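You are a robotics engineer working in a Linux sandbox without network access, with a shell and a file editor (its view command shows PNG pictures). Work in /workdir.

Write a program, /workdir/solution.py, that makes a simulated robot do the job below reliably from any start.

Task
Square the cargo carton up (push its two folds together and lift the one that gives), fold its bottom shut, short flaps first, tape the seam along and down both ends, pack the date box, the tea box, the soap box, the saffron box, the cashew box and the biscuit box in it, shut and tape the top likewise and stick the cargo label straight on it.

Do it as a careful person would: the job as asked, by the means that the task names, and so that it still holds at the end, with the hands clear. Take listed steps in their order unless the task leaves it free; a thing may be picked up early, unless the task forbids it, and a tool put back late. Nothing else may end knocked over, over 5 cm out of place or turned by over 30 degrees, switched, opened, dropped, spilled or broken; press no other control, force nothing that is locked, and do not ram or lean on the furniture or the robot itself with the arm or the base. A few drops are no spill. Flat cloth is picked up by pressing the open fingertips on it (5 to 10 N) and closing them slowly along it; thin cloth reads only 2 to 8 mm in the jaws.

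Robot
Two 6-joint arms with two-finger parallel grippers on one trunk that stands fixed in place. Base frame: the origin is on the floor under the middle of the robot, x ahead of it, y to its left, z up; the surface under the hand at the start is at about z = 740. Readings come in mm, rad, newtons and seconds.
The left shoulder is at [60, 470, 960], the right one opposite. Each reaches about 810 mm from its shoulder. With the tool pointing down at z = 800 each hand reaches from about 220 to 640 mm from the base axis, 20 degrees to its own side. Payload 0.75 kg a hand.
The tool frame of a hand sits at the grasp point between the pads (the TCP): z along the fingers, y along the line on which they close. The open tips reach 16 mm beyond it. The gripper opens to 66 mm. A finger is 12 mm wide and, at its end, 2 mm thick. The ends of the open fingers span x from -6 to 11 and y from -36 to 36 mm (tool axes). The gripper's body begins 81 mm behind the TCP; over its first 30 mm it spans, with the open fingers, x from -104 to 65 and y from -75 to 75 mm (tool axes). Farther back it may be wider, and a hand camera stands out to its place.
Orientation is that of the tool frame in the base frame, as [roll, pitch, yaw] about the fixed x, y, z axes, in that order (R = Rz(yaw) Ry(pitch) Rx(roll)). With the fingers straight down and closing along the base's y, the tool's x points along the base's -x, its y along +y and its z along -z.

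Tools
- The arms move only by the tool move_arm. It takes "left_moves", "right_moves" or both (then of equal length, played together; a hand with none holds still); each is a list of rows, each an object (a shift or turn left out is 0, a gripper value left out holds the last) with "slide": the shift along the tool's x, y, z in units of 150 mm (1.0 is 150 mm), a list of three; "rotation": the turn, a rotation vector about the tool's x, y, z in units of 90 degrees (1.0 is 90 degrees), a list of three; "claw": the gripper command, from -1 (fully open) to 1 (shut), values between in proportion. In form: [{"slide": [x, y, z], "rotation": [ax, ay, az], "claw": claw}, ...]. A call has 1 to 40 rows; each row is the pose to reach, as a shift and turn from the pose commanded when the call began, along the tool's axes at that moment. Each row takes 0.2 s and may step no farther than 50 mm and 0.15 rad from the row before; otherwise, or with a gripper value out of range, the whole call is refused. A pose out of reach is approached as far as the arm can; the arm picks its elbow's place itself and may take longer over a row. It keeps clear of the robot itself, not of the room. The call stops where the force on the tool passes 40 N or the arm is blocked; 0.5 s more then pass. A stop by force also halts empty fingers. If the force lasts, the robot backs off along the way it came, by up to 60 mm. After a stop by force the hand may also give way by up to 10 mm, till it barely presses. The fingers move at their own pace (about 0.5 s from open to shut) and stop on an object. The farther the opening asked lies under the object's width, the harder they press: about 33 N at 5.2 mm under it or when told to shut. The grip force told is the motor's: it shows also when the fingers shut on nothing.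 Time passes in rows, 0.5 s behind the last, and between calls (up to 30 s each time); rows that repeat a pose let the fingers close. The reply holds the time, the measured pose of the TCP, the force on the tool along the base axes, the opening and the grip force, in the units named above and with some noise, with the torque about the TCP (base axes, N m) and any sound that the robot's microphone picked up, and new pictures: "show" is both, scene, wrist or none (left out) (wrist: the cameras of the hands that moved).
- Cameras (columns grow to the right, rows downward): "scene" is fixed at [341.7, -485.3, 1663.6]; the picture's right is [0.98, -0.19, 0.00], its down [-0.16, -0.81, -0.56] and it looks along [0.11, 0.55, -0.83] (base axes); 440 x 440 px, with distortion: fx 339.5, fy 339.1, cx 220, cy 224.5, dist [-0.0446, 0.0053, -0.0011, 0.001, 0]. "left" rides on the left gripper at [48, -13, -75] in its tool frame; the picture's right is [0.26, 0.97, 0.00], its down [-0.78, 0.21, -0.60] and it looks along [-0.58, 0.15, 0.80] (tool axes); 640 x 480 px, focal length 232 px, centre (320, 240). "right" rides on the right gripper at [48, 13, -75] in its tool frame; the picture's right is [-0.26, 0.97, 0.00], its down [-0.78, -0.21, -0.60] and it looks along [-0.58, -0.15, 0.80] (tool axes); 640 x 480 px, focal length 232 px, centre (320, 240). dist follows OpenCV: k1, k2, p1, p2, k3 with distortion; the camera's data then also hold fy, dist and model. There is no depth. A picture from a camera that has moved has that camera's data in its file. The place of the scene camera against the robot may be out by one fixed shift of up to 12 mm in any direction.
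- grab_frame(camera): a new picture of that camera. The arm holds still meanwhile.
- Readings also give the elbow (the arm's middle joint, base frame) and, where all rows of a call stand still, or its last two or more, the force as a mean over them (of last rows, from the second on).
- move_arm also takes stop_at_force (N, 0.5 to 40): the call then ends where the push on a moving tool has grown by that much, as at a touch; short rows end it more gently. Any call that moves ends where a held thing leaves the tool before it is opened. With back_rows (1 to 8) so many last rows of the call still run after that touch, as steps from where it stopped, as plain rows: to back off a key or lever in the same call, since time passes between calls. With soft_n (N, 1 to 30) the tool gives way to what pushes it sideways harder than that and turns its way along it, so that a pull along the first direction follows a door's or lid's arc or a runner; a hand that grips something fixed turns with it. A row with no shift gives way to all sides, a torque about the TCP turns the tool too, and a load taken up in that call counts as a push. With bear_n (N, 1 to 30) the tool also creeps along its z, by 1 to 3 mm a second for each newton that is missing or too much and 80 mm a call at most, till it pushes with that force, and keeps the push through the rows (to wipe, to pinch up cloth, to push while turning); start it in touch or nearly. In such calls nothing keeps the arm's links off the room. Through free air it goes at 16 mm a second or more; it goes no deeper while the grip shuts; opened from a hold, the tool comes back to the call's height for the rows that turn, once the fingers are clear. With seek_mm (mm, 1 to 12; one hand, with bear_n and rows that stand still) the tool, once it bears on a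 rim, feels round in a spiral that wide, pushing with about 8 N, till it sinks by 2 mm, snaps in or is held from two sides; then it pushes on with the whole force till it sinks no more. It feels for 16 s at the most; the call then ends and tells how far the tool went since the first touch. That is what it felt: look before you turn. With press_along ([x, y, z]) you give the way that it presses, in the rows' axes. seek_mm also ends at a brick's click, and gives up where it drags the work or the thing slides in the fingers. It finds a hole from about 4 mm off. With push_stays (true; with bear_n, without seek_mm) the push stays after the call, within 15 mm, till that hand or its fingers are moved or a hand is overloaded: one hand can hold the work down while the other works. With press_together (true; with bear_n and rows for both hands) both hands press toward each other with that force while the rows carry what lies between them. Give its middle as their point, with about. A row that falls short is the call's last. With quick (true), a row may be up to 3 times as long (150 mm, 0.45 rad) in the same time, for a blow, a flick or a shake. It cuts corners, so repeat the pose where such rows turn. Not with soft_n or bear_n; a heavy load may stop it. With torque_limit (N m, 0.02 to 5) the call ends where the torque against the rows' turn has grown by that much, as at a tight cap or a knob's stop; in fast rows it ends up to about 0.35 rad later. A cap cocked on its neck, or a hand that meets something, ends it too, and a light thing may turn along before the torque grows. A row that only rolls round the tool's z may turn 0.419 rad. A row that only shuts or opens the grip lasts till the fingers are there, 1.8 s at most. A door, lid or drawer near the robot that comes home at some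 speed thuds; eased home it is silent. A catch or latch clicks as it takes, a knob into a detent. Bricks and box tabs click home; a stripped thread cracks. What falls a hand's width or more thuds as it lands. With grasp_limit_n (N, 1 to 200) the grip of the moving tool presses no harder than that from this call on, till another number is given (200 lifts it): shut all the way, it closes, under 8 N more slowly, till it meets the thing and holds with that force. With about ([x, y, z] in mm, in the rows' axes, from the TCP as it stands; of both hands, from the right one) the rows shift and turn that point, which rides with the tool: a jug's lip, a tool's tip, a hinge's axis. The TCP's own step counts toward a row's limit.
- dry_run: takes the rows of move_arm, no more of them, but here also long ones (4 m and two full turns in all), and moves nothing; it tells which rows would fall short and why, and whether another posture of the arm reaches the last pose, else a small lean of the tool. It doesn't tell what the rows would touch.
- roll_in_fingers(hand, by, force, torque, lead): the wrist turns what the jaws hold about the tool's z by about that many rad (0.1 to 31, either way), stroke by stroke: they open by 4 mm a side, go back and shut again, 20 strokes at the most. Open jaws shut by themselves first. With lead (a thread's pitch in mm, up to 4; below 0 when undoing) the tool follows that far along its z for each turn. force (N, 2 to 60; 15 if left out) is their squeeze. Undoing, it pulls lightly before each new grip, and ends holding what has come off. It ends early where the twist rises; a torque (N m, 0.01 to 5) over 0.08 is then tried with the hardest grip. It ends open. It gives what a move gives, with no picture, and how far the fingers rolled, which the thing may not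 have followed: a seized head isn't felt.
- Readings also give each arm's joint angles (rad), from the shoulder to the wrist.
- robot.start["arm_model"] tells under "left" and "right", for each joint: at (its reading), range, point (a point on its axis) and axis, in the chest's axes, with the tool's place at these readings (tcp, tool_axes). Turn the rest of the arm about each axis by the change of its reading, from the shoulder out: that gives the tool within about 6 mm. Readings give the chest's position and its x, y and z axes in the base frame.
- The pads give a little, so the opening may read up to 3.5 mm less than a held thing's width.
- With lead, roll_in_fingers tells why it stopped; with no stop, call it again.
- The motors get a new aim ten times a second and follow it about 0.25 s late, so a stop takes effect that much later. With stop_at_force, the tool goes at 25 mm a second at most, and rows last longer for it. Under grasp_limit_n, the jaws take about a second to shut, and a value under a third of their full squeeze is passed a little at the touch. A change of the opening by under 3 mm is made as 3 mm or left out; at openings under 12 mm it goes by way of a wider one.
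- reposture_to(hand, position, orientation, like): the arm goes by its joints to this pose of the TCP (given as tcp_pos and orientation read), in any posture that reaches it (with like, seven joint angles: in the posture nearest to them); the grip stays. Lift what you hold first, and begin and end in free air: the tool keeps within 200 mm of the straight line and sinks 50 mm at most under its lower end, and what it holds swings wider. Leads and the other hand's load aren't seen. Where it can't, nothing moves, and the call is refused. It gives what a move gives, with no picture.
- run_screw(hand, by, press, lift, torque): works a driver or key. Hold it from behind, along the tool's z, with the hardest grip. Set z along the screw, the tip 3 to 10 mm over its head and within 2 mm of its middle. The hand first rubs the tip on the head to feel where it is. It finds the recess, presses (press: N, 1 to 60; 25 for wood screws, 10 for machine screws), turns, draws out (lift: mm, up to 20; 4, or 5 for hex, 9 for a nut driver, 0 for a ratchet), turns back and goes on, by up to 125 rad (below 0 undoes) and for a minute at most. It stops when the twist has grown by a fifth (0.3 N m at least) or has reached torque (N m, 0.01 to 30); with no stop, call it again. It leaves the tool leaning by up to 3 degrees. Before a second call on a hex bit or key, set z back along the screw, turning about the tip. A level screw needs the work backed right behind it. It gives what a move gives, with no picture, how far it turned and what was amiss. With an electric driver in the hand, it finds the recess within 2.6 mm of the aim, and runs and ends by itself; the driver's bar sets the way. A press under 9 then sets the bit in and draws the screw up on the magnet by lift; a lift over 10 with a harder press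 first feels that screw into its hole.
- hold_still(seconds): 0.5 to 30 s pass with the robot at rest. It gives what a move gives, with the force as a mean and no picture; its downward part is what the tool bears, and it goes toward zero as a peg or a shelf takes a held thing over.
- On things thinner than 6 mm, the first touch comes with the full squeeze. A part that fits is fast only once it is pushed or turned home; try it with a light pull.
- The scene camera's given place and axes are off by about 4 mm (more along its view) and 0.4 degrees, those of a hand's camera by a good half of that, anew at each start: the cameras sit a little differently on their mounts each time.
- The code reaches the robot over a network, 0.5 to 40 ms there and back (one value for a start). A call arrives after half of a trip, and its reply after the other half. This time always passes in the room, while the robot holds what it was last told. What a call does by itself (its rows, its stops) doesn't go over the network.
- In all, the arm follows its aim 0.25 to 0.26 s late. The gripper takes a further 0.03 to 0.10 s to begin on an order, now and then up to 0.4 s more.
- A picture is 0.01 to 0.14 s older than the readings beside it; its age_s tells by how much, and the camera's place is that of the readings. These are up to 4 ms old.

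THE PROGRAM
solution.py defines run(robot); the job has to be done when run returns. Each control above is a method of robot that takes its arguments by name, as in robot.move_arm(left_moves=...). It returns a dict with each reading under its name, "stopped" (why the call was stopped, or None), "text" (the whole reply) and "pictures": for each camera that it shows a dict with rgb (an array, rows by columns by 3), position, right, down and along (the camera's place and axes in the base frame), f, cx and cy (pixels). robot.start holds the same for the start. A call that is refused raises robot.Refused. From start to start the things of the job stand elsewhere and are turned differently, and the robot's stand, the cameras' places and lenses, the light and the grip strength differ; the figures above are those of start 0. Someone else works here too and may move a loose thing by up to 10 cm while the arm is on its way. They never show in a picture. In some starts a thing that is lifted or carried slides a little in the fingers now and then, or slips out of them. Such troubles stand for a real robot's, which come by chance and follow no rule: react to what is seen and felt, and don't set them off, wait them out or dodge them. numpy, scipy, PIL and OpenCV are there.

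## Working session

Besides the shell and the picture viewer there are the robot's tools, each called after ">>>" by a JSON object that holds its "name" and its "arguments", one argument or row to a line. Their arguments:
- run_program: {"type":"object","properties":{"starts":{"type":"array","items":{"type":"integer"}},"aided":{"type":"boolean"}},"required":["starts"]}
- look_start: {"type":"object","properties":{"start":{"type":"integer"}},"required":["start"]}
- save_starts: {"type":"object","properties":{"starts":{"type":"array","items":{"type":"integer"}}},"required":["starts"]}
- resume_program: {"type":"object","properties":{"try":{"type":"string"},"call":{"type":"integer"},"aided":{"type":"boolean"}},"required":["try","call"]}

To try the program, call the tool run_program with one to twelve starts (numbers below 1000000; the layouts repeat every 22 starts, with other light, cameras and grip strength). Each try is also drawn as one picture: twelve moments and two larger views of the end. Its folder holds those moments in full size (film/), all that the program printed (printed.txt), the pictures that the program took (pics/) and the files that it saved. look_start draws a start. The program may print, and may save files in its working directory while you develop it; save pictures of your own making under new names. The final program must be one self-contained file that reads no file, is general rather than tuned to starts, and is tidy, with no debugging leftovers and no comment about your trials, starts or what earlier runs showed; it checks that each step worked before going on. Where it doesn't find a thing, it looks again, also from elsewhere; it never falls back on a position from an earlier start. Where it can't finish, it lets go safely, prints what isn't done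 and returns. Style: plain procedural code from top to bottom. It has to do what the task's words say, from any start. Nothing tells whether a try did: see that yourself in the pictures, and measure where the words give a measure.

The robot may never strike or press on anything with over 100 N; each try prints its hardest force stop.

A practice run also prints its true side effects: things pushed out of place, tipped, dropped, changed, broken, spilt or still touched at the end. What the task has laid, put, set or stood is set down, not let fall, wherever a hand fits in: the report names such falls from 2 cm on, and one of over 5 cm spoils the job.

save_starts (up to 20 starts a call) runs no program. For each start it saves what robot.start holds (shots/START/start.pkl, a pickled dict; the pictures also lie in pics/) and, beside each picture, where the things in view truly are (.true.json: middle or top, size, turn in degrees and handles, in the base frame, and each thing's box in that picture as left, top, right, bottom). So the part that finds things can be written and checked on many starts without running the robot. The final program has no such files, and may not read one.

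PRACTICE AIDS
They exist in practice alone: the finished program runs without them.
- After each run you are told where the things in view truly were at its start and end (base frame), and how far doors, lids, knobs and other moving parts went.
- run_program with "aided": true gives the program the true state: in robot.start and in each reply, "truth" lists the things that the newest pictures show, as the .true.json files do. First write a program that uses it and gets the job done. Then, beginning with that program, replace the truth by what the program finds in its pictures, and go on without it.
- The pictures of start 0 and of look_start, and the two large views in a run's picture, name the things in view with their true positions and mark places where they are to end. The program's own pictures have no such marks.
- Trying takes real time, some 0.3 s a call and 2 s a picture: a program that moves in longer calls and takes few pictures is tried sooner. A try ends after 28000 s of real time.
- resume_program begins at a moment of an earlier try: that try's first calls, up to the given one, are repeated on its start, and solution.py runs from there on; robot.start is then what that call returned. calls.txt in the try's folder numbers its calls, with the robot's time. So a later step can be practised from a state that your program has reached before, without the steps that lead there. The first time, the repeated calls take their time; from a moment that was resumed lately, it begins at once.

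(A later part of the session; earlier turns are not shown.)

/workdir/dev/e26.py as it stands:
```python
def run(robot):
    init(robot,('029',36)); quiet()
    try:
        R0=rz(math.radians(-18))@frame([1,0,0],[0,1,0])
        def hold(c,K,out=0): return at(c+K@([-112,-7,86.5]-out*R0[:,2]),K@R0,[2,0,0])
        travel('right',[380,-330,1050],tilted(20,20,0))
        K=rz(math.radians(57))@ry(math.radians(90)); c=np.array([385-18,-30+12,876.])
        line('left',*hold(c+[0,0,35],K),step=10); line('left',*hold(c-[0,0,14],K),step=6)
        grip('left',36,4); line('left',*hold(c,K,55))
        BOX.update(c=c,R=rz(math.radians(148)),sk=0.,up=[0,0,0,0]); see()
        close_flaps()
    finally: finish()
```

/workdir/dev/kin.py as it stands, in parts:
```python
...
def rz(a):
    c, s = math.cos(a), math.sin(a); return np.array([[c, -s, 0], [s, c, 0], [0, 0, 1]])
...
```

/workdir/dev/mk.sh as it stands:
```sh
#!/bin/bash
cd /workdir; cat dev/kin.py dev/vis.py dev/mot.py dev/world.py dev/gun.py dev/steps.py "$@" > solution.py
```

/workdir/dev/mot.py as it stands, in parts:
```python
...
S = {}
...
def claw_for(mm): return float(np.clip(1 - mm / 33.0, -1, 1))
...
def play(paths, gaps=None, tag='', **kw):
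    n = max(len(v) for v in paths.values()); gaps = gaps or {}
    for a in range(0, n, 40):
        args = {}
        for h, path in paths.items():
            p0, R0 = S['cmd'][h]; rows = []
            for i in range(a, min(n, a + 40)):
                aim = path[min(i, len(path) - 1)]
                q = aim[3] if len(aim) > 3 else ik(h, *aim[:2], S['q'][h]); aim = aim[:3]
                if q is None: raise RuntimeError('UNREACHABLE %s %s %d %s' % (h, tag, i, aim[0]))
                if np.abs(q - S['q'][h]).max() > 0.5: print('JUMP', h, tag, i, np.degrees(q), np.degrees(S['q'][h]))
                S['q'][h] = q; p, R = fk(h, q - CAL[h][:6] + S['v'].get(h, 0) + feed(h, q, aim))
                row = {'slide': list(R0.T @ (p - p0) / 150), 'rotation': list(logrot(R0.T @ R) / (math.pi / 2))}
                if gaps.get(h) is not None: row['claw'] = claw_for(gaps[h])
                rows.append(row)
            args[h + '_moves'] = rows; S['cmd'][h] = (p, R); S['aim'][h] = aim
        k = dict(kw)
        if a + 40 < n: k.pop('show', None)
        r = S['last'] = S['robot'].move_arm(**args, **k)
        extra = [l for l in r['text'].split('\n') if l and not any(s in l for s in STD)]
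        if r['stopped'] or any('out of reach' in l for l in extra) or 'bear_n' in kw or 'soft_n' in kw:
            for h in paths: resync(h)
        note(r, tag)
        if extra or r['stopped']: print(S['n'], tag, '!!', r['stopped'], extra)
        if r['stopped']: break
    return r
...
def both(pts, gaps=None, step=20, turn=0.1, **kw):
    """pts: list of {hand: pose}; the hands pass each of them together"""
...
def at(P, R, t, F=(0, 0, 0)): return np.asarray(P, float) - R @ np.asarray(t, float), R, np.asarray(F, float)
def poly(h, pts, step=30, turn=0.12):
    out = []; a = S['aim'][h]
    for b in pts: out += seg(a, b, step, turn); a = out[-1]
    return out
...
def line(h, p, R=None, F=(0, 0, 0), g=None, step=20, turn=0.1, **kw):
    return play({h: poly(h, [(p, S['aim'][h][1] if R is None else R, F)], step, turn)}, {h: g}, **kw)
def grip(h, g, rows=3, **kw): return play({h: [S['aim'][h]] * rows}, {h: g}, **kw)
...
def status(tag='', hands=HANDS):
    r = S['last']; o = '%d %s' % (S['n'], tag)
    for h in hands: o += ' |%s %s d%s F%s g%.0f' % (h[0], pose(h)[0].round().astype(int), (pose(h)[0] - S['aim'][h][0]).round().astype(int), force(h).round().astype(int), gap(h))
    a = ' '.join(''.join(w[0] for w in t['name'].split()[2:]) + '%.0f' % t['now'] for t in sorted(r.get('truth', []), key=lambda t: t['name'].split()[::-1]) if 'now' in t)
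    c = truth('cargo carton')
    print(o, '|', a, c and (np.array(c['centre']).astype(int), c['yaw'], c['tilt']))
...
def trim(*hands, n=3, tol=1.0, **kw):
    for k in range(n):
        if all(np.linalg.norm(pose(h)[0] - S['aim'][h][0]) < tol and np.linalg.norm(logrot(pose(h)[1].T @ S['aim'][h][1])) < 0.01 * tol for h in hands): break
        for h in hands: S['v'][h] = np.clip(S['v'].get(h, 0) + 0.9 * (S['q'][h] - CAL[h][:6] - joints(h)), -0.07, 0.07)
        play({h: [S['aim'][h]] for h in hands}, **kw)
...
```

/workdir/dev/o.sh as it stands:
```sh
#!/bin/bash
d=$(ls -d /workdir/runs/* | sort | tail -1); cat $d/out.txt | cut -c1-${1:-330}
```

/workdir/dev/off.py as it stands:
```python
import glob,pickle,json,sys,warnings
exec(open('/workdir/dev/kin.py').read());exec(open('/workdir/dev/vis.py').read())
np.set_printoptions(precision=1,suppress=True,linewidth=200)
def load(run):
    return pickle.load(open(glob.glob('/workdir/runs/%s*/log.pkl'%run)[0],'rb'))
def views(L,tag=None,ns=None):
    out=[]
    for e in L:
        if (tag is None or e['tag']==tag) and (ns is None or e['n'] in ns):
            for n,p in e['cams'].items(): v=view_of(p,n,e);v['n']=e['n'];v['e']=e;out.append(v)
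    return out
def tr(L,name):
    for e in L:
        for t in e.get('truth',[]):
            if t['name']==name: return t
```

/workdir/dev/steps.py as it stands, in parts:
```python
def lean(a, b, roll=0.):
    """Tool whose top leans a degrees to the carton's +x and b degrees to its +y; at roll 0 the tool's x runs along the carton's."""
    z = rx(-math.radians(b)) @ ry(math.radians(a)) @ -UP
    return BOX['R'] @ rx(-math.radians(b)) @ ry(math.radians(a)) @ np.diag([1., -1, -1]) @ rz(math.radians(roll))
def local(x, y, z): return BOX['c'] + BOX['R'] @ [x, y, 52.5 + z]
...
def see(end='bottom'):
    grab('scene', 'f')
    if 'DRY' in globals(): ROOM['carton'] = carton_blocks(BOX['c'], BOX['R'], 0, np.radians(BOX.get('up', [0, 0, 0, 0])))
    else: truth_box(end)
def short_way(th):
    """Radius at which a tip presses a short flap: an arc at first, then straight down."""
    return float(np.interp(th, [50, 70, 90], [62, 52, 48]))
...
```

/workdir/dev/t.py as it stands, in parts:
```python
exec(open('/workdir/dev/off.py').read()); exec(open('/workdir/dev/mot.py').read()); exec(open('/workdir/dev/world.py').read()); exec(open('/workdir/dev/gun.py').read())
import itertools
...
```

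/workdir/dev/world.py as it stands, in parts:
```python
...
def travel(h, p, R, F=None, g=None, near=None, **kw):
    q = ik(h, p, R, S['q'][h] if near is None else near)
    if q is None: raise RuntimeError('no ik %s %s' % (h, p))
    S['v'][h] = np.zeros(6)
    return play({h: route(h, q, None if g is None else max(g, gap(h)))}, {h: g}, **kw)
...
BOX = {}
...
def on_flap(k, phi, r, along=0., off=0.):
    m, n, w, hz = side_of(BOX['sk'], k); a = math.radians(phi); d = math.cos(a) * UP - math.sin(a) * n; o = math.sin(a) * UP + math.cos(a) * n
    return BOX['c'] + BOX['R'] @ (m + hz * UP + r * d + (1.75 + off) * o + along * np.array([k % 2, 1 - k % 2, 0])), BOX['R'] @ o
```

>>> {"name": "resume_program", "arguments": {
  "try": "029_start18",
  "call": 36,
  "aided": true
}}

```text
start 18: the program crashed; ended at 129 s after 25 calls; force stops 0; side effects: parcel is still touched; parcel back is still touched; parcel left top is still touched; picture: runs/045_start18/film.png
truly, at the start (base frame, mm): cargo carton middle [383.0, 102.0, 742.0], turned -86.0 degrees; date box middle [331.0, 334.0, 758.0], turned 96.0 degrees; cargo carton inside top [339.0, 99.0, 828.0], turned -86.0 degrees; tea box middle [611.0, 442.0, 760.0], turned 66.0 degrees; soap box middle [308.0, 450.0, 755.0], turned -153.0 degrees; saffron box middle [509.0, 342.0, 751.0], turned -74.0 degrees; cashew box middle [619.0, 307.0, 759.0], turned 99.0 degrees; biscuit box middle [452.0, 475.0, 757.0], turned -20.0 degrees; cargo label middle [292.0, -286.0, 815.0], turned -101.0 degrees; cargo carton back bottom flap middle [300.0, -74.0, 752.0], turned to 0.0 degrees (shut 90.0, open 0.0); cargo carton back wall middle [394.0, -68.0, 752.0], turned to 178.0 degrees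 (shut 90.0, open 0.0); cargo carton front bottom flap middle [289.0, 96.0, 742.0], turned to 0.0 degrees (shut 90.0, open 0.0); cargo carton left bottom flap middle [291.0, 131.0, 749.0], turned to 0.0 degrees (shut 90.0, open 0.0); cargo carton left wall middle [381.0, 137.0, 749.0], turned to 2.0 degrees (shut 90.0, open 0.0); cargo carton back top flap middle [488.0, -62.0, 752.0], turned to 0.0 degrees (shut 90.0, open 0.0); cargo carton front top flap middle [477.0, 108.0, 742.0], turned to 0.0 degrees (shut 90.0, open 0.0)
truly, at the end (base frame, mm): cargo carton middle [281.0, -128.0, 881.0], turned 27.0 degrees; date box middle [331.0, 334.0, 758.0], turned 96.0 degrees; cargo carton inside top [240.0, -48.0, 920.0], turned 27.0 degrees; tea box middle [611.0, 442.0, 760.0], turned 66.0 degrees; soap box middle [308.0, 450.0, 755.0], turned -153.0 degrees; saffron box middle [509.0, 342.0, 751.0], turned -74.0 degrees; cashew box middle [619.0, 307.0, 759.0], turned 99.0 degrees; biscuit box middle [452.0, 475.0, 757.0], turned -20.0 degrees; cargo label middle [290.0, -285.0, 815.0], turned -99.0 degrees; cargo carton back wall middle [378.0, 14.0, 876.0], turned to 152.8 degrees (shut 90.0, open 0.0); cargo carton back bottom flap middle [375.0, 19.0, 970.0], turned to 0.4 degrees (shut 90.0, open 0.0); cargo carton front bottom flap middle [278.0, -121.0, 975.0], turned to 1.5 degrees (shut 90.0, open 0.0); cargo carton right wall middle [438.0, -2.0, 879.0], turned to 27.2 degrees (shut 90.0, open 0.0); cargo carton right bottom flap middle [434.0, 3.0, 969.0], turned to 1.0 degrees (shut 90.0, open 0.0); cargo carton left bottom flap middle [218.0, -105.0, 968.0], turned to -1.3 degrees (shut 90.0, open 0.0); cargo carton left wall middle [221.0, -111.0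, 879.0], turned to 27.2 degrees (shut 90.0, open 0.0)
truly, parts that move: cargo carton back bottom flap turns from 90 (shut) to 0 (open) degrees: 0 at the start, -3.1 to 1 on the way, 0.4 at the end; cargo carton back wall turns from 90 (shut) to 0 (open) degrees: 178 at the start, 45 to 178 on the way, 152.8 at the end; cargo carton front bottom flap turns from 90 (shut) to 0 (open) degrees: 0 at the start, -0.5 to 3.2 on the way, 1.5 at the end; cargo carton left bottom flap turns from 90 (shut) to 0 (open) degrees: 0 at the start, -1.3 to 1.6 on the way, -1.3 at the end; cargo carton left wall turns from 90 (shut) to 0 (open) degrees: 2 at the start, 2 to 135 on the way, 27.2 at the end; cargo carton back top flap turns from 90 (shut) to 0 (open) degrees: 0 at the start, -0.5 to 0 on the way, -0.3 at the end; cargo carton front top flap turns from 90 (shut) to 0 (open) degrees: 0 at the start, 0 to 0 on the way, 0 at the end; cargo carton left top flap turns from 90 (shut) to 0 (open) degrees: 0 at the start, 0 to 0 on the way, 0 at the end
Traceback (most recent call last):
  File "solution.py", line 534, in run
    close_flaps()
    ~~~~~~~~~~~^^
  File "solution.py", line 522, in close_flaps
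    line('left', *at(local(78, -18 if b else -21, 0), lean(46, b), [4, w / 2, 16], [0, 0, -14 if b else -17]), g=w)
    ~~~~^^^^^^^^^^^^^^^^^^^^^^^^^^^^^^^^^^^^^^^^^^^^^^^^^^^^^^^^^^^^^^^^^^^^^^^^^^^^^^^^^^^^^^^^^^^^^^^^^^^^^^^^^^^
  File "solution.py", line 293, in line
    return play({h: poly(h, [(p, S['aim'][h][1] if R is None else R, F)], step, turn)}, {h: g}, **kw)
  File "solution.py", line 237, in play
    if q is None: raise RuntimeError('UNREACHABLE %s %s %d %s' % (h, tag, i, aim[0]))
                  ^^^^^^^^^^^^^^^^^^^^^^^^^^^^^^^^^^^^^^^^^^^^^^^^^^^^^^^^^^^^^^^^^^^
RuntimeError: UNREACHABLE left  9 [289.7 -96.7 943.6]
```

```bash
cd /workdir; dev/o.sh 260
```

```text
carton [407.5 -41.  876. ] -212.0 11.6
46  |l [269  39 994] d[1 1 0] F[-1  0  1] g0 |r [ 573  -67 1007] d[  2  -1 -10] F[7 4 2] g66 | bbf-0 fbf0 lbf0 rbf0 bw102 lw78 rw78 (array([ 348, -104,  876]), -32.0, 90)
47 30 |l [308   2 981] d[ 0  2 -6] F[-4  4  3] g0 |r [ 508  -11 1002] d[-22  16  -7] F[-3 -4 -1] g66 | bbf-2 fbf-0 lbf2 rbf5 bw141 lw39 rw39 (array([ 345, -112,  876]), 19.0, 90)
48 60 |l [319 -14 956] d[-3 -1 -7] F[-2  2  3] g0 |r [506  -8 972] d[-12   3 -11] F[-3 -5 -1] g66 | bbf-2 fbf-0 lbf2 rbf3 bw150 lw30 rw30 (array([ 347, -112,  876]), 26.0, 90)
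49 97 |l [321  -8 913] d[ -1   5 -16] F[ 0 -1  1] g0 |r [516 -15 936] d[ -3  -4 -12] F[3 2 4] g66 | bbf-1 lbf1 rbf1 btf-0 bw137 lw43 rw43 (array([ 374, -145,  876]), 42.0, 90)
50 33 |l [321  -7 912] d[ -1   5 -16] F[ 0 -1  1] g0 |r [516 -16 939] d[ -2  -3 -11] F[8 7 6] g65 | bbf-1 lbf1 rbf2 btf-0 bw137 lw43 rw43 (array([ 371, -146,  876]), 41.0, 90)
51 38 |l [320  -7 912] d[ -1   5 -17] F[ 0 -1  1] g0 |r [512 -22 942] d[-2 -2 -7] F[10  8  7] g53 | bbf-2 lbf1 rbf4 btf-0 bw137 lw43 rw43 (array([ 367, -147,  876]), 40.0, 90)
52 43 |l [320  -7 911] d[ -1   6 -17] F[0 0 0] g0 |r [507 -30 940] d[-3 -4 -5] F[7 5 8] g42 | bbf-1 lbf1 rbf0 btf-0 bw137 lw43 rw43 (array([ 362, -149,  876]), 39.0, 90)
53 48 |l [321  -7 911] d[ -1   6 -17] F[0 1 1] g0 |r [506 -36 945] d[ 0 -4  3] F[ 7  4 10] g32 | bbf-1 lbf1 rbf3 btf-0 bw136 lw44 rw44 (array([ 361, -153,  876]), 39.0, 88)
54 took |l [361  23 973] d[-5 -1 -8] F[-1  1  1] g0 |r [506 -36 944] d[-1 -5  3] F[ 5  3 11] g32 | bbf-1 fbf0 lbf1 rbf3 btf-0 rtf-0 bw136 rw44 (array([ 361, -153,  876]), 39.0, 88)
55 out |l [361  23 972] d[-5 -1 -9] F[0 0 2] g0 |r [ 480  -82 1010] d[-7  1 -6] F[ 4  3 -1] g50 | bbf-0 fbf0 lbf1 rbf1 btf-0 rtf-0 bw127 rw53 (array([ 349, -169,  876]), 31.0, 90)
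56 down |l [359  23 917] d[  1  11 -25] F[0 0 0] g0 |r [ 481  -85 1010] d[-5 -1 -6] F[ 4  3 -1] g50 | bbf-0 fbf0 rbf1 btf-0 rtf-0 bw127 lw53 rw53 (array([ 349, -171,  876]), 31.0, 90)
carton [357. -85. 876.] 211.0 37.0
60 30 |l [359  24 915] d[  0  12 -27] F[-1  1  1] g0 |r [ 341 -136  999] d[-7  8 -1] F[ 2 -2  0] g0 | bbf0 fbf3 lbf-1 rbf1 btf-0 bw141 rw39 (array([ 287, -145,  878]), 24.0, 91)
61 90 |l [359  25 914] d[  0  13 -28] F[0 2 1] g0 |r [ 334 -117  939] d[ 5 -3 -3] F[ 1 -1  4] g0 | bbf0 fbf2 lbf-1 rbf1 bw153 lw27 rw27 (array([ 281, -128,  881]), 27.0, 94)
Traceback (most recent call last):
  File "solution.py", line 534, in run
    close_flaps()
    ~~~~~~~~~~~^^
  File "solution.py", line 522, in close_flaps
    line('left', *at(local(78, -18 if b else -21, 0), lean(46, b), [4, w / 2, 16], [0, 0, -14 if b else -17]), g=w)
    ~~~~^^^^^^^^^^^^^^^^^^^^^^^^^^^^^^^^^^^^^^^^^^^^^^^^^^^^^^^^^^^^^^^^^^^^^^^^^^^^^^^^^^^^^^^^^^^^^^^^^^^^^^^^^^^
  File "solution.py", line 293, in line
    return play({h: poly(h, [(p, S['aim'][h][1] if R is None else R, F)], step, turn)}, {h: g}, **kw)
  File "solution.py", line 237, in play
    if q is None: raise RuntimeError('UNREACHABLE %s %s %d %s' % (h, tag, i, aim[0]))
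                  ^^^^^^^^^^^^^^^^^^^^^^^^^^^^^^^^^^^^^^^^^^^^^^^^^^^^^^^^^^^^^^^^^^^
RuntimeError: UNREACHABLE left  9 [289.7 -96.7 943.6]
```

```bash
cd /workdir; python3 dev/up.py - 3 scene,right 400,-40,930 420 42,46,47; python3 - <<'E'
import pickle
L=pickle.load(open('/workdir/runs/045_start18/log.pkl','rb'))
for e in L:
    if e['n'] in (42,46):
        for t in e.get('truth',[]):
            if 'carton' in t['name']: print(e['n'],t['name'][13:],t['centre'],t.get('yaw'),t.get('now'))
E
```

```text
/workdir/runs/045_start18 5 (1440, 768)
42  [348.0, -104.0, 876.0] -32.0 NoneTraceback (most recent call last):
  File "<stdin>", line 6, in <module>
KeyError: 'centre'
```

View /workdir/v.png

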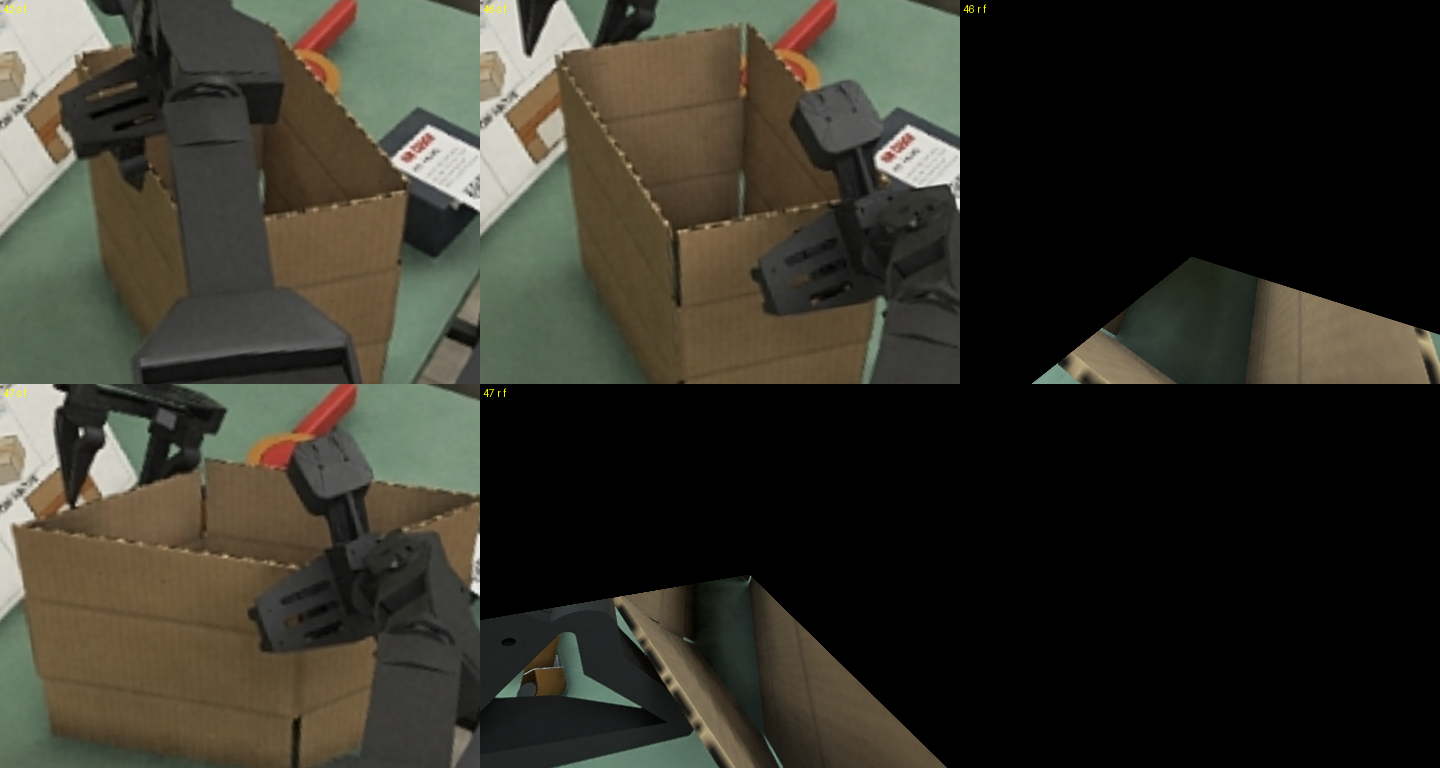

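```bash
cd /workdir
python3 - <<'E'
s=open('/workdir/dev/mot.py').read()
s=s.replace("if gaps.get(h) is not None: row['claw'] = claw_for(gaps[h])","if gaps.get(h) is not None: row['claw'] = claw_for(gaps[h][min(i, len(gaps[h]) - 1)] if isinstance(gaps[h], list) else gaps[h])")
open('/workdir/dev/mot.py','w').write(s)
s=open('/workdir/dev/steps.py').read()
s=s[:s.index('def short_way')]+'''def near_tip(th, F=0., off=0.):
    P, o = on_flap(0, th, np.interp(th, [50, 70, 90], [64, 56, 52]), -80 * BOX['sk'] * np.interp(th, [20, 70], [1, 0]), off); return at(P, lean(46, 0), [-2, 0, 16], -F * o)
def far_tip(th, F=0., off=0.):
    P, o = on_flap(2, th, np.interp(th, [40, 70, 90], [64, 48, 41]), 80 * BOX['sk'] * np.interp(th, [20, 70], [1, 0]), off)
    return at(P, lean(np.interp(th, [0, 50, 90], [-14, -28, -40]), np.interp(th, [0, 50], [26, 20])), [4, 0, 16], -F * o)
def straddle(y, z, lam, w, F=0.): return at(local(64, y, z), lean(14, -lam), [2, w / 2 + 1, 16], [0, 0, -F])
def right_long(ps, F=0., off=0.):
    P, o = on_flap(1, ps, 68, -40, off); return at(P, lean(-8, 42, 90), [-2, 0, 16], -F * o)
def left_long(ps, F=0., off=0.):
    P, o = on_flap(3, ps, 70, 35, off); return at(P, lean(25, -35, -60), [-2, 0, 16], -F * o)
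def close_flaps():
    travel('left', *near_tip(0, off=25), g=0); travel('right', *far_tip(0, off=25), g=0)
    trim('left', 'right', n=2, show='both', tag='f'); status(); sk = BOX['sk']
    for a, b in ((0, 30), (40, 60), (70, 100)):
        path = []
        for th in np.linspace(a, b, 4):
            BOX['sk'] = sk * np.interp(th, [10, 60], [1, 0]); path.append({'left': near_tip(th, min(th / 3, 7)), 'right': far_tip(th, min(th / 3, 9))})
        both(path, step=6, show='both', tag='f'); status('%d' % b)
    p, R, F = S['aim']['left']
    play({'left': poly('left', [(p + [0, 0, 25], R), (local(95, 0, 110), R), straddle(58, 95, 15, 66)], 12)}, {'left': [0] * 10 + [66]}); BOX['up'] = [50, 0, 95, 0]; see()
    line('left', *straddle(58, 75, 15, 66)); trim('left', n=1, show='both', tag='f'); status('over')
    play({'left': poly('left', [straddle(58, 45, 15, 66), straddle(54, 25, 18, 66, 6), straddle(52, -6, 22, 66, 7)], 6)}, show='both', tag='f'); status('down')
    for ws in (range(66, 41, -4), range(38, 13, -4)):
        play({'left': [straddle(52, -6, np.interp(w, [30, 66], [38, 22]), w, 7) for w in ws]}, {'left': list(ws)}, show='both', tag='f'); status('%d' % ws[-1])
    p, R, F = S['aim']['right']; q = right_long(45, off=25)
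    play({'right': poly('right', [(p + [0, 0, 15], R), (p - R[:, 2] * 60 + [0, 0, 50], R), (local(-90, 60, 110), q[1]), q, right_long(45, 3), right_long(50, 6)], 12)}, show='both', tag='f'); status('took')
    p, R, F = S['aim']['left']
    play({'left': poly('left', [(p - R[:, 2] * 12, R), (p - R[:, 2] * 85, R), (p - R[:, 2] * 85 + [0, 0, 50], R)], 10)}, {'left': 22}, show='scene', tag='f'); status('out')
    play({'right': poly('right', [right_long(ps, np.interp(ps, [75, 90], [7, 18])) for ps in (60, 75, 85, 90)], 6)}, show='scene', tag='f'); status('down')
    BOX['up'] = [90, 90, 90, 0]; see()
    travel('left', *left_long(0, off=25), g=0); trim('left', n=1)
    for a, b in ((0, 30), (45, 90)):
        play({'left': poly('left', [left_long(ps, min(3 + ps / 4, 10)) for ps in np.linspace(a, b, 4)], 6)}, show='both', tag='f'); status('%d' % b)
    grip('left', 0, 25)
    both([{'left': left_long(ps, 0, 6), 'right': right_long(ps, 0, 6)} for ps in (80, 60, 40, 25)], step=10, show='both', tag='f'); status('free')
'''
open('/workdir/dev/steps.py','w').write(s)
E
sed -i 's/c=np.array(\[385-18,-30+12,876.\])/c=np.array([385-40,-35+23,876.])/; s/BOX.update(c=c,/BOX.update(c=np.array([385,-35,876.]),/' dev/e26.py; dev/mk.sh dev/e26.py; python3 dev/dry.py 18 -v | cut -c1-200 | grep -v '^[0-9]' | tail -40
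```

```text
  dry 37 right 7 [ 26. -14. 110.  -4.  62.   5.] min q4 60
  dry 38 left 6 [51. 23. 65. -0. 72. 22.] min q4 70
  dry 39 left 9 [51. 24. 73. -0. 63. 23.] min q4 63
  dry 40 left 4 [51. 24. 73. -0. 63. 23.] min q4 63
  dry 41 left 4 [52. 20. 67. -0. 74. 23.] min q4 66
  dry 43 left 12 [ 77.   2. 111. -44.  42.  79.] min q4 42
  dry 44 right 10 [31. 33. 58. 23. 72. 54.] min q4 63
  dry 45 left 11 [ 70.  10. 103. -42.  38.  72.] min q4 38
  dry 45 right 11 [37. 34. 60. 28. 77. 56.] min q4 69
  dry 46 left 8 [ 69.  15. 102. -44.  35.  74.] min q4 35
  dry 46 right 8 [35. 40. 58. 34. 81. 54.] min q4 78
  dry 47 left 8 [ 69.  19. 105. -51.  31.  84.] min q4 31
  dry 47 right 8 [30. 48. 54. 40. 84. 49.] min q4 81
  dry 48 left 20 [64. 36. 40. 10. 82. 38.] min q4 32
  dry 50 left 1 [64. 35. 46. 10. 77. 37.] min q4 77
  dry 51 left 14 [61. 32. 70. 19. 55. 30.] min q4 55
  dry 52 left 7 [57. 28. 81. 35. 47. 17.] min q4 47
  dry 53 left 7 [54. 27. 86. 45. 44.  7.] min q4 44
  dry 54 right 36 [ 42.   9. 104.  34.  31. 135.] min q4 31
  dry 55 left 17 [48. 13. 82. 40. 60. 14.] min q4 44
  dry 56 right 11 [ 43.  17. 106.  39.  27. 128.] min q4 27
  dry 58 left 13 [35. 13. 93. 45. 49. 54.] min q4 35
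  dry 59 left 14 [45. 15. 92. 43. 44. 62.] min q4 44
  dry 60 left 16 [47. 22. 96. 46. 34. 59.] min q4 34
  dry 61 left 25 [47. 22. 96. 46. 34. 59.] min q4 34
  dry 62 left 17 [41. 14. 91. 43. 45. 61.] min q4 34
  dry 62 right 17 [ 41.   3. 108.  33.  34. 135.] min q4 27
```

>>> {"name": "resume_program", "arguments": {
  "try": "029_start18",
  "call": 36,
  "aided": true
}}

```text
start 18: the program crashed; ended at 108 s after 15 calls; force stops 0; side effects: parcel back bottom is still touched; parcel front bottom is still touched; picture: runs/046_start18/film.png
truly, at the start (base frame, mm): cargo carton middle [383.0, 102.0, 742.0], turned -86.0 degrees; date box middle [331.0, 334.0, 758.0], turned 96.0 degrees; cargo carton inside top [339.0, 99.0, 828.0], turned -86.0 degrees; tea box middle [611.0, 442.0, 760.0], turned 66.0 degrees; soap box middle [308.0, 450.0, 755.0], turned -153.0 degrees; saffron box middle [509.0, 342.0, 751.0], turned -74.0 degrees; cashew box middle [619.0, 307.0, 759.0], turned 99.0 degrees; biscuit box middle [452.0, 475.0, 757.0], turned -20.0 degrees; cargo label middle [292.0, -286.0, 815.0], turned -101.0 degrees; cargo carton back bottom flap middle [300.0, -74.0, 752.0], turned to 0.0 degrees (shut 90.0, open 0.0); cargo carton back wall middle [394.0, -68.0, 752.0], turned to 178.0 degrees (shut 90.0, open 0.0); cargo carton front bottom flap middle [289.0, 96.0, 742.0], turned to 0.0 degrees (shut 90.0, open 0.0); cargo carton left bottom flap middle [291.0, 131.0, 749.0], turned to 0.0 degrees (shut 90.0, open 0.0); cargo carton left wall middle [381.0, 137.0, 749.0], turned to 2.0 degrees (shut 90.0, open 0.0); cargo carton back top flap middle [488.0, -62.0, 752.0], turned to 0.0 degrees (shut 90.0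, open 0.0); cargo carton front top flap middle [477.0, 108.0, 742.0], turned to 0.0 degrees (shut 90.0, open 0.0)
truly, at the end (base frame, mm): cargo carton middle [335.0, -118.0, 858.0], turned 27.0 degrees; date box middle [331.0, 334.0, 758.0], turned 96.0 degrees; cargo carton inside top [312.0, -70.0, 940.0], turned 27.0 degrees; tea box middle [611.0, 442.0, 760.0], turned 66.0 degrees; soap box middle [308.0, 450.0, 755.0], turned -153.0 degrees; saffron box middle [509.0, 342.0, 751.0], turned -74.0 degrees; cashew box middle [619.0, 307.0, 759.0], turned 99.0 degrees; biscuit box middle [452.0, 475.0, 757.0], turned -20.0 degrees; cargo label middle [290.0, -285.0, 815.0], turned -99.0 degrees; cargo carton right bottom flap middle [486.0, -27.0, 969.0], turned to 1.2 degrees (shut 90.0, open 0.0); cargo carton left bottom flap middle [270.0, -135.0, 970.0], turned to 0.6 degrees (shut 90.0, open 0.0); cargo carton right wall middle [467.0, 13.0, 891.0], turned to 49.9 degrees (shut 90.0, open 0.0); cargo carton front bottom flap middle [356.0, -159.0, 940.0], turned to 0.8 degrees (shut 90.0, open 0.0); cargo carton back bottom flap middle [401.0, -6.0, 1007.0], turned to -1.1 degrees (shut 90.0, open 0.0); cargo carton back wall middle [381.0, 35.0, 925.0], turned to 130.1 degrees (shut 90.0, open 0.0); cargo carton left wall middle [249.0, -95.0, 892.0], turned to 49.9 degrees (shut 90.0, open 0.0)
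truly, parts that move: cargo carton back bottom flap turns from 90 (shut) to 0 (open) degrees: 0 at the start, -3.1 to 0 on the way, -1.1 at the end; cargo carton back wall turns from 90 (shut) to 0 (open) degrees: 178 at the start, 97.1 to 178 on the way, 130.1 at the end; cargo carton front bottom flap turns from 90 (shut) to 0 (open) degrees: 0 at the start, -1.3 to 0.8 on the way, 0.8 at the end; cargo carton left bottom flap turns from 90 (shut) to 0 (open) degrees: 0 at the start, 0 to 3.1 on the way, 0.6 at the end; cargo carton left wall turns from 90 (shut) to 0 (open) degrees: 2 at the start, 2 to 82.9 on the way, 49.9 at the end; cargo carton back top flap turns from 90 (shut) to 0 (open) degrees: 0 at the start, 0 to 0 on the way, 0 at the end; cargo carton front top flap turns from 90 (shut) to 0 (open) degrees: 0 at the start, 0 to 0 on the way, 0 at the end; cargo carton right bottom flap turns from 90 (shut) to 0 (open) degrees: -0 at the start, -0 to 2.3 on the way, 1.2 at the end
Traceback (most recent call last):
  File "solution.py", line 539, in run
    close_flaps()
    ~~~~~~~~~~~^^
  File "solution.py", line 514, in close_flaps
    line('left', *straddle(58, 75, 15, 66)); trim('left', n=1, show='both', tag='f'); status('over')
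    ~~~~^^^^^^^^^^^^^^^^^^^^^^^^^^^^^^^^^^^
  File "solution.py", line 293, in line
    return play({h: poly(h, [(p, S['aim'][h][1] if R is None else R, F)], step, turn)}, {h: g}, **kw)
  File "solution.py", line 237, in play
    if q is None: raise RuntimeError('UNREACHABLE %s %s %d %s' % (h, tag, i, aim[0]))
                  ^^^^^^^^^^^^^^^^^^^^^^^^^^^^^^^^^^^^^^^^^^^^^^^^^^^^^^^^^^^^^^^^^^^
RuntimeError: UNREACHABLE left  3 [ 303.2  -99.8 1033.9]
```

```bash
cd /workdir; dev/o.sh 260; python3 dev/up.py - 5 scene 400,-40,930 460
```

```text
carton [388.  -39.6 876. ] -213.0 9.2
46  |l [262  63 995] d[ 0  1 -2] F[-1  1  1] g0 |r [ 507 -144 1000] d[1 1 0] F[-2 -2 -2] g0 | bbf-0 fbf0 lbf0 rbf0 ltf0 lw81 rw81 (array([ 330, -104,  876]), -33.0, 90)
47 30 |l [306  25 981] d[ 4  5 -7] F[-2  5  0] g0 |r [451 -87 986] d[-17  15  -6] F[-3 -4  0] g0 | bbf-1 fbf-1 lbf3 rbf2 bw142 lw38 rw38 (array([326, -81, 876]), 3.0, 90)
48 60 |l [320   9 956] d[ 2  3 -8] F[-2  2  1] g0 |r [445 -79 951] d[-15  12 -11] F[-3 -2  1] g0 | bbf-1 fbf-1 lbf2 rbf2 bw151 lw29 rw29 (array([320, -88, 876]), 10.0, 90)
49 100 |l [320   9 916] d[ 1  3 -9] F[ 0 -1  2] g0 |r [464 -96 910] d[ -1  -3 -17] F[-5 -4 -1] g0 | bbf-1 fbf-1 lbf1 rbf1 bw145 lw35 rw35 (array([ 335, -102,  876]), 10.0, 90)
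carton [353.5 -33.7 858. ] 207.0 40.1
Traceback (most recent call last):
  File "solution.py", line 539, in run
    close_flaps()
    ~~~~~~~~~~~^^
  File "solution.py", line 514, in close_flaps
    line('left', *straddle(58, 75, 15, 66)); trim('left', n=1, show='both', tag='f'); status('over')
    ~~~~^^^^^^^^^^^^^^^^^^^^^^^^^^^^^^^^^^^
  File "solution.py", line 293, in line
    return play({h: poly(h, [(p, S['aim'][h][1] if R is None else R, F)], step, turn)}, {h: g}, **kw)
  File "solution.py", line 237, in play
    if q is None: raise RuntimeError('UNREACHABLE %s %s %d %s' % (h, tag, i, aim[0]))
                  ^^^^^^^^^^^^^^^^^^^^^^^^^^^^^^^^^^^^^^^^^^^^^^^^^^^^^^^^^^^^^^^^^^^
RuntimeError: UNREACHABLE left  3 [ 303.2  -99.8 1033.9]
/workdir/runs/046_start18 7 (1500, 480)
```

View /workdir/v.png

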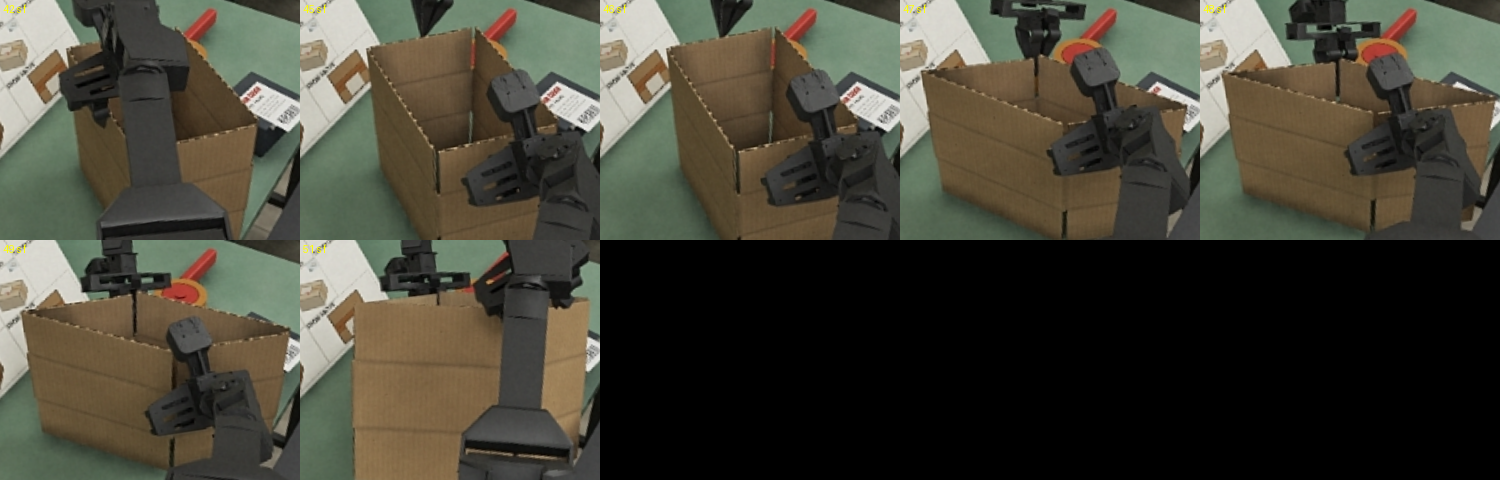

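```bash
cd /workdir; python3 - <<'E'
s=open('/workdir/dev/steps.py').read()
a=s.index('def near_tip'); b=s.index('def straddle')
s=s[:a]+'''def near_tip(th, F=0., off=0.):
    P, o = on_flap(0, th, np.interp(th, [50, 70, 90], [64, 56, 52]), 0, off); return at(P, rz(-BOX['sk'] * 0.6) @ lean(46, 0), [-2, 0, 16], -F * o)
def far_tip(th, F=0., off=0.):
    P, o = on_flap(2, th, np.interp(th, [40, 70, 90], [62, 48, 41]), np.interp(th, [20, 70], [0, -8]), off)
    return at(P, rz(-BOX['sk'] * 0.6) @ lean(np.interp(th, [0, 50, 90], [-20, -28, -40]), np.interp(th, [0, 50], [24, 20])), [4, 0, 16], -F * o)
'''+s[b:]
s=s.replace("travel('left', *near_tip(0, off=25), g=0); travel('right', *far_tip(0, off=25), g=0)","travel('left', *near_tip(0, off=25), g=56); travel('right', *far_tip(0, off=25), g=50)")
s=s.replace("for a, b in ((0, 30), (40, 60), (70, 100)):","for a, b, w in ((0, 12, 50), (16, 30, 50), (40, 60, 30), (70, 100, 0)):").replace("both(path, step=6, show","both(path, {'right': w, 'left': w}, step=6, show")
s=s.replace("{'left': [0] * 10 + [66]}","{'left': 66}")
open('/workdir/dev/steps.py','w').write(s)
E
dev/mk.sh dev/e26.py; python3 dev/dry.py 18 -v | cut -c1-200 | grep -v '^[0-9]' | tail -40 | head -18
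```

```text
  dry 37 right 7 [ 26. -14. 110.  -4.  62.   5.] min q4 60
  dry 38 left 6 [51. 23. 65. -0. 72. 22.] min q4 70
  dry 39 left 9 [51. 24. 73. -0. 63. 23.] min q4 63
  dry 40 left 4 [51. 24. 73. -0. 63. 23.] min q4 63
  dry 41 left 4 [52. 20. 67. -0. 74. 23.] min q4 66
  dry 43 left 18 [ 77.   2. 111. -44.  42.  79.] min q4 42
  dry 44 right 10 [29. 39. 50. 27. 80. 54.] min q4 64
  dry 45 left 8 [ 72.   7. 105. -42.  40.  74.] min q4 40
  dry 45 right 8 [34. 35. 56. 28. 78. 56.] min q4 77
  dry 46 left 4 [ 70.  10. 103. -42.  38.  72.] min q4 38
  dry 46 right 4 [36. 37. 56. 30. 80. 56.] min q4 79
  dry 47 left 8 [ 69.  15. 102. -44.  35.  74.] min q4 35
  dry 47 right 8 [35. 42. 55. 34. 81. 55.] min q4 80
  dry 48 left 8 [ 69.  19. 105. -51.  31.  84.] min q4 31
  dry 48 right 8 [31. 50. 50. 40. 85. 50.] min q4 82
  dry 49 left 20 [64. 36. 40. 10. 82. 38.] min q4 32
  dry 51 left 1 [64. 35. 46. 10. 77. 37.] min q4 77
  dry 52 left 14 [61. 32. 70. 19. 55. 30.] min q4 55
```

>>> {"name": "resume_program", "arguments": {
  "try": "029_start18",
  "call": 36,
  "aided": true
}}

```text
start 18: the program crashed; ended at 108 s after 15 calls; force stops 0; side effects: parcel is still touched; picture: runs/047_start18/film.png
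truly, at the start (base frame, mm): cargo carton middle [383.0, 102.0, 742.0], turned -86.0 degrees; date box middle [331.0, 334.0, 758.0], turned 96.0 degrees; cargo carton inside top [339.0, 99.0, 828.0], turned -86.0 degrees; tea box middle [611.0, 442.0, 760.0], turned 66.0 degrees; soap box middle [308.0, 450.0, 755.0], turned -153.0 degrees; saffron box middle [509.0, 342.0, 751.0], turned -74.0 degrees; cashew box middle [619.0, 307.0, 759.0], turned 99.0 degrees; biscuit box middle [452.0, 475.0, 757.0], turned -20.0 degrees; cargo label middle [292.0, -286.0, 815.0], turned -101.0 degrees; cargo carton back bottom flap middle [300.0, -74.0, 752.0], turned to 0.0 degrees (shut 90.0, open 0.0); cargo carton back wall middle [394.0, -68.0, 752.0], turned to 178.0 degrees (shut 90.0, open 0.0); cargo carton front bottom flap middle [289.0, 96.0, 742.0], turned to 0.0 degrees (shut 90.0, open 0.0); cargo carton left bottom flap middle [291.0, 131.0, 749.0], turned to 0.0 degrees (shut 90.0, open 0.0); cargo carton left wall middle [381.0, 137.0, 749.0], turned to 2.0 degrees (shut 90.0, open 0.0); cargo carton back top flap middle [488.0, -62.0, 752.0], turned to 0.0 degrees (shut 90.0, open 0.0); cargo carton front top flap middle [477.0, 108.0, 742.0], turned to 0.0 degrees (shut 90.0, open 0.0)
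truly, at the end (base frame, mm): cargo carton middle [405.0, -99.0, 876.0], turned 26.0 degrees; date box middle [331.0, 334.0, 758.0], turned 96.0 degrees; tea box middle [611.0, 442.0, 760.0], turned 66.0 degrees; soap box middle [308.0, 450.0, 755.0], turned -153.0 degrees; saffron box middle [509.0, 342.0, 751.0], turned -74.0 degrees; cashew box middle [619.0, 307.0, 759.0], turned 99.0 degrees; biscuit box middle [452.0, 475.0, 757.0], turned -20.0 degrees; cargo label middle [290.0, -285.0, 815.0], turned -99.0 degrees; cargo carton left bottom flap middle [310.0, -67.0, 966.0], turned to 1.1 degrees (shut 90.0, open 0.0); cargo carton front bottom flap middle [406.0, -100.0, 970.0], turned to -0.9 degrees (shut 90.0, open 0.0); cargo carton right wall middle [528.0, 39.0, 876.0], turned to 53.7 degrees (shut 90.0, open 0.0); cargo carton front top flap middle [405.0, -99.0, 783.0], turned to 1.3 degrees (shut 90.0, open 0.0); cargo carton right bottom flap middle [527.0, 39.0, 966.0], turned to 1.2 degrees (shut 90.0, open 0.0); cargo carton back wall middle [433.0, 71.0, 876.0], turned to 126.3 degrees (shut 90.0, open 0.0); cargo carton left wall middle [310.0, -67.0, 876.0], turned to 53.7 degrees (shut 90.0, open 0.0); cargo carton back bottom flap middle [433.0, 71.0, 970.0], turned to 0.0 degrees (shut 90.0, open 0.0)
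truly, parts that move: cargo carton back bottom flap turns from 90 (shut) to 0 (open) degrees: 0 at the start, -3.1 to 0 on the way, 0 at the end; cargo carton back wall turns from 90 (shut) to 0 (open) degrees: 178 at the start, 97.1 to 178 on the way, 126.3 at the end; cargo carton front bottom flap turns from 90 (shut) to 0 (open) degrees: 0 at the start, -2.1 to 0 on the way, -0.9 at the end; cargo carton left bottom flap turns from 90 (shut) to 0 (open) degrees: 0 at the start, 0 to 4.6 on the way, 1.1 at the end; cargo carton left wall turns from 90 (shut) to 0 (open) degrees: 2 at the start, 2 to 82.9 on the way, 53.7 at the end; cargo carton back top flap turns from 90 (shut) to 0 (open) degrees: 0 at the start, 0 to 0 on the way, 0 at the end; cargo carton front top flap turns from 90 (shut) to 0 (open) degrees: 0 at the start, 0 to 1.3 on the way, 1.3 at the end; cargo carton right bottom flap turns from 90 (shut) to 0 (open) degrees: -0 at the start, -0 to 4.3 on the way, 1.2 at the end
Traceback (most recent call last):
  File "solution.py", line 539, in run
    close_flaps()
    ~~~~~~~~~~~^^
  File "solution.py", line 514, in close_flaps
    line('left', *straddle(58, 75, 15, 66)); trim('left', n=1, show='both', tag='f'); status('over')
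    ~~~~^^^^^^^^^^^^^^^^^^^^^^^^^^^^^^^^^^^
  File "solution.py", line 293, in line
    return play({h: poly(h, [(p, S['aim'][h][1] if R is None else R, F)], step, turn)}, {h: g}, **kw)
  File "solution.py", line 237, in play
    if q is None: raise RuntimeError('UNREACHABLE %s %s %d %s' % (h, tag, i, aim[0]))
                  ^^^^^^^^^^^^^^^^^^^^^^^^^^^^^^^^^^^^^^^^^^^^^^^^^^^^^^^^^^^^^^^^^^^
RuntimeError: UNREACHABLE left  2 [ 316.3  -88.4 1042.3]
```

```bash
cd /workdir; dev/o.sh 260; python3 dev/up.py - 5 scene 400,-40,930 460
```

```text
carton [388.  -39.6 876. ] -213.0 9.2
45  |l [256  54 996] d[-1  1  0] F[-1  1  2] g56 |r [ 513 -133  997] d[0 1 0] F[-3 -2  0] g50 | bbf-0 fbf0 lbf0 rbf0 bw99 lw81 rw81 (array([ 330, -104,  876]), -33.0, 90)
46 12 |l [285  31 989] d[ 0  4 -6] F[-3  3  0] g50 |r [ 480 -100  990] d[-6  9 -6] F[ 1 -1  0] g50 | bbf-0 fbf-1 lbf5 rbf4 rtf-0 bw122 lw58 rw58 (array([ 326, -109,  876]), -7.0, 90)
47 30 |l [301  21 980] d[ 1  5 -9] F[-2  4  1] g50 |r [455 -81 984] d[-18  15  -5] F[-2 -2  0] g50 | bbf-1 fbf-1 lbf2 rbf2 bw139 lw41 rw41 (array([ 321, -119,  876]), 16.0, 90)
48 60 |l [316   5 966] d[-2 -1  2] F[-4  3  9] g31 |r [449 -76 949] d[-15  10 -13] F[-4 -4 -1] g30 | bbf-3 fbf-2 lbf4 rbf2 bw150 lw30 rw30 (array([ 323, -106,  876]), 21.0, 90)
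49 100 |l [318  11 914] d[  0   5 -12] F[ 0 -1  2] g0 |r [468 -90 911] d[ -1  -3 -15] F[-5 -3  0] g0 | bbf0 fbf-1 lbf1 rbf1 bw135 lw45 rw45 (array([ 394, -107,  876]), 28.0, 90)
carton [419.4 -13.8 876. ] 206.0 36.3
Traceback (most recent call last):
  File "solution.py", line 539, in run
    close_flaps()
    ~~~~~~~~~~~^^
  File "solution.py", line 514, in close_flaps
    line('left', *straddle(58, 75, 15, 66)); trim('left', n=1, show='both', tag='f'); status('over')
    ~~~~^^^^^^^^^^^^^^^^^^^^^^^^^^^^^^^^^^^
  File "solution.py", line 293, in line
    return play({h: poly(h, [(p, S['aim'][h][1] if R is None else R, F)], step, turn)}, {h: g}, **kw)
  File "solution.py", line 237, in play
    if q is None: raise RuntimeError('UNREACHABLE %s %s %d %s' % (h, tag, i, aim[0]))
                  ^^^^^^^^^^^^^^^^^^^^^^^^^^^^^^^^^^^^^^^^^^^^^^^^^^^^^^^^^^^^^^^^^^^
RuntimeError: UNREACHABLE left  2 [ 316.3  -88.4 1042.3]
/workdir/runs/047_start18 7 (1500, 480)
```

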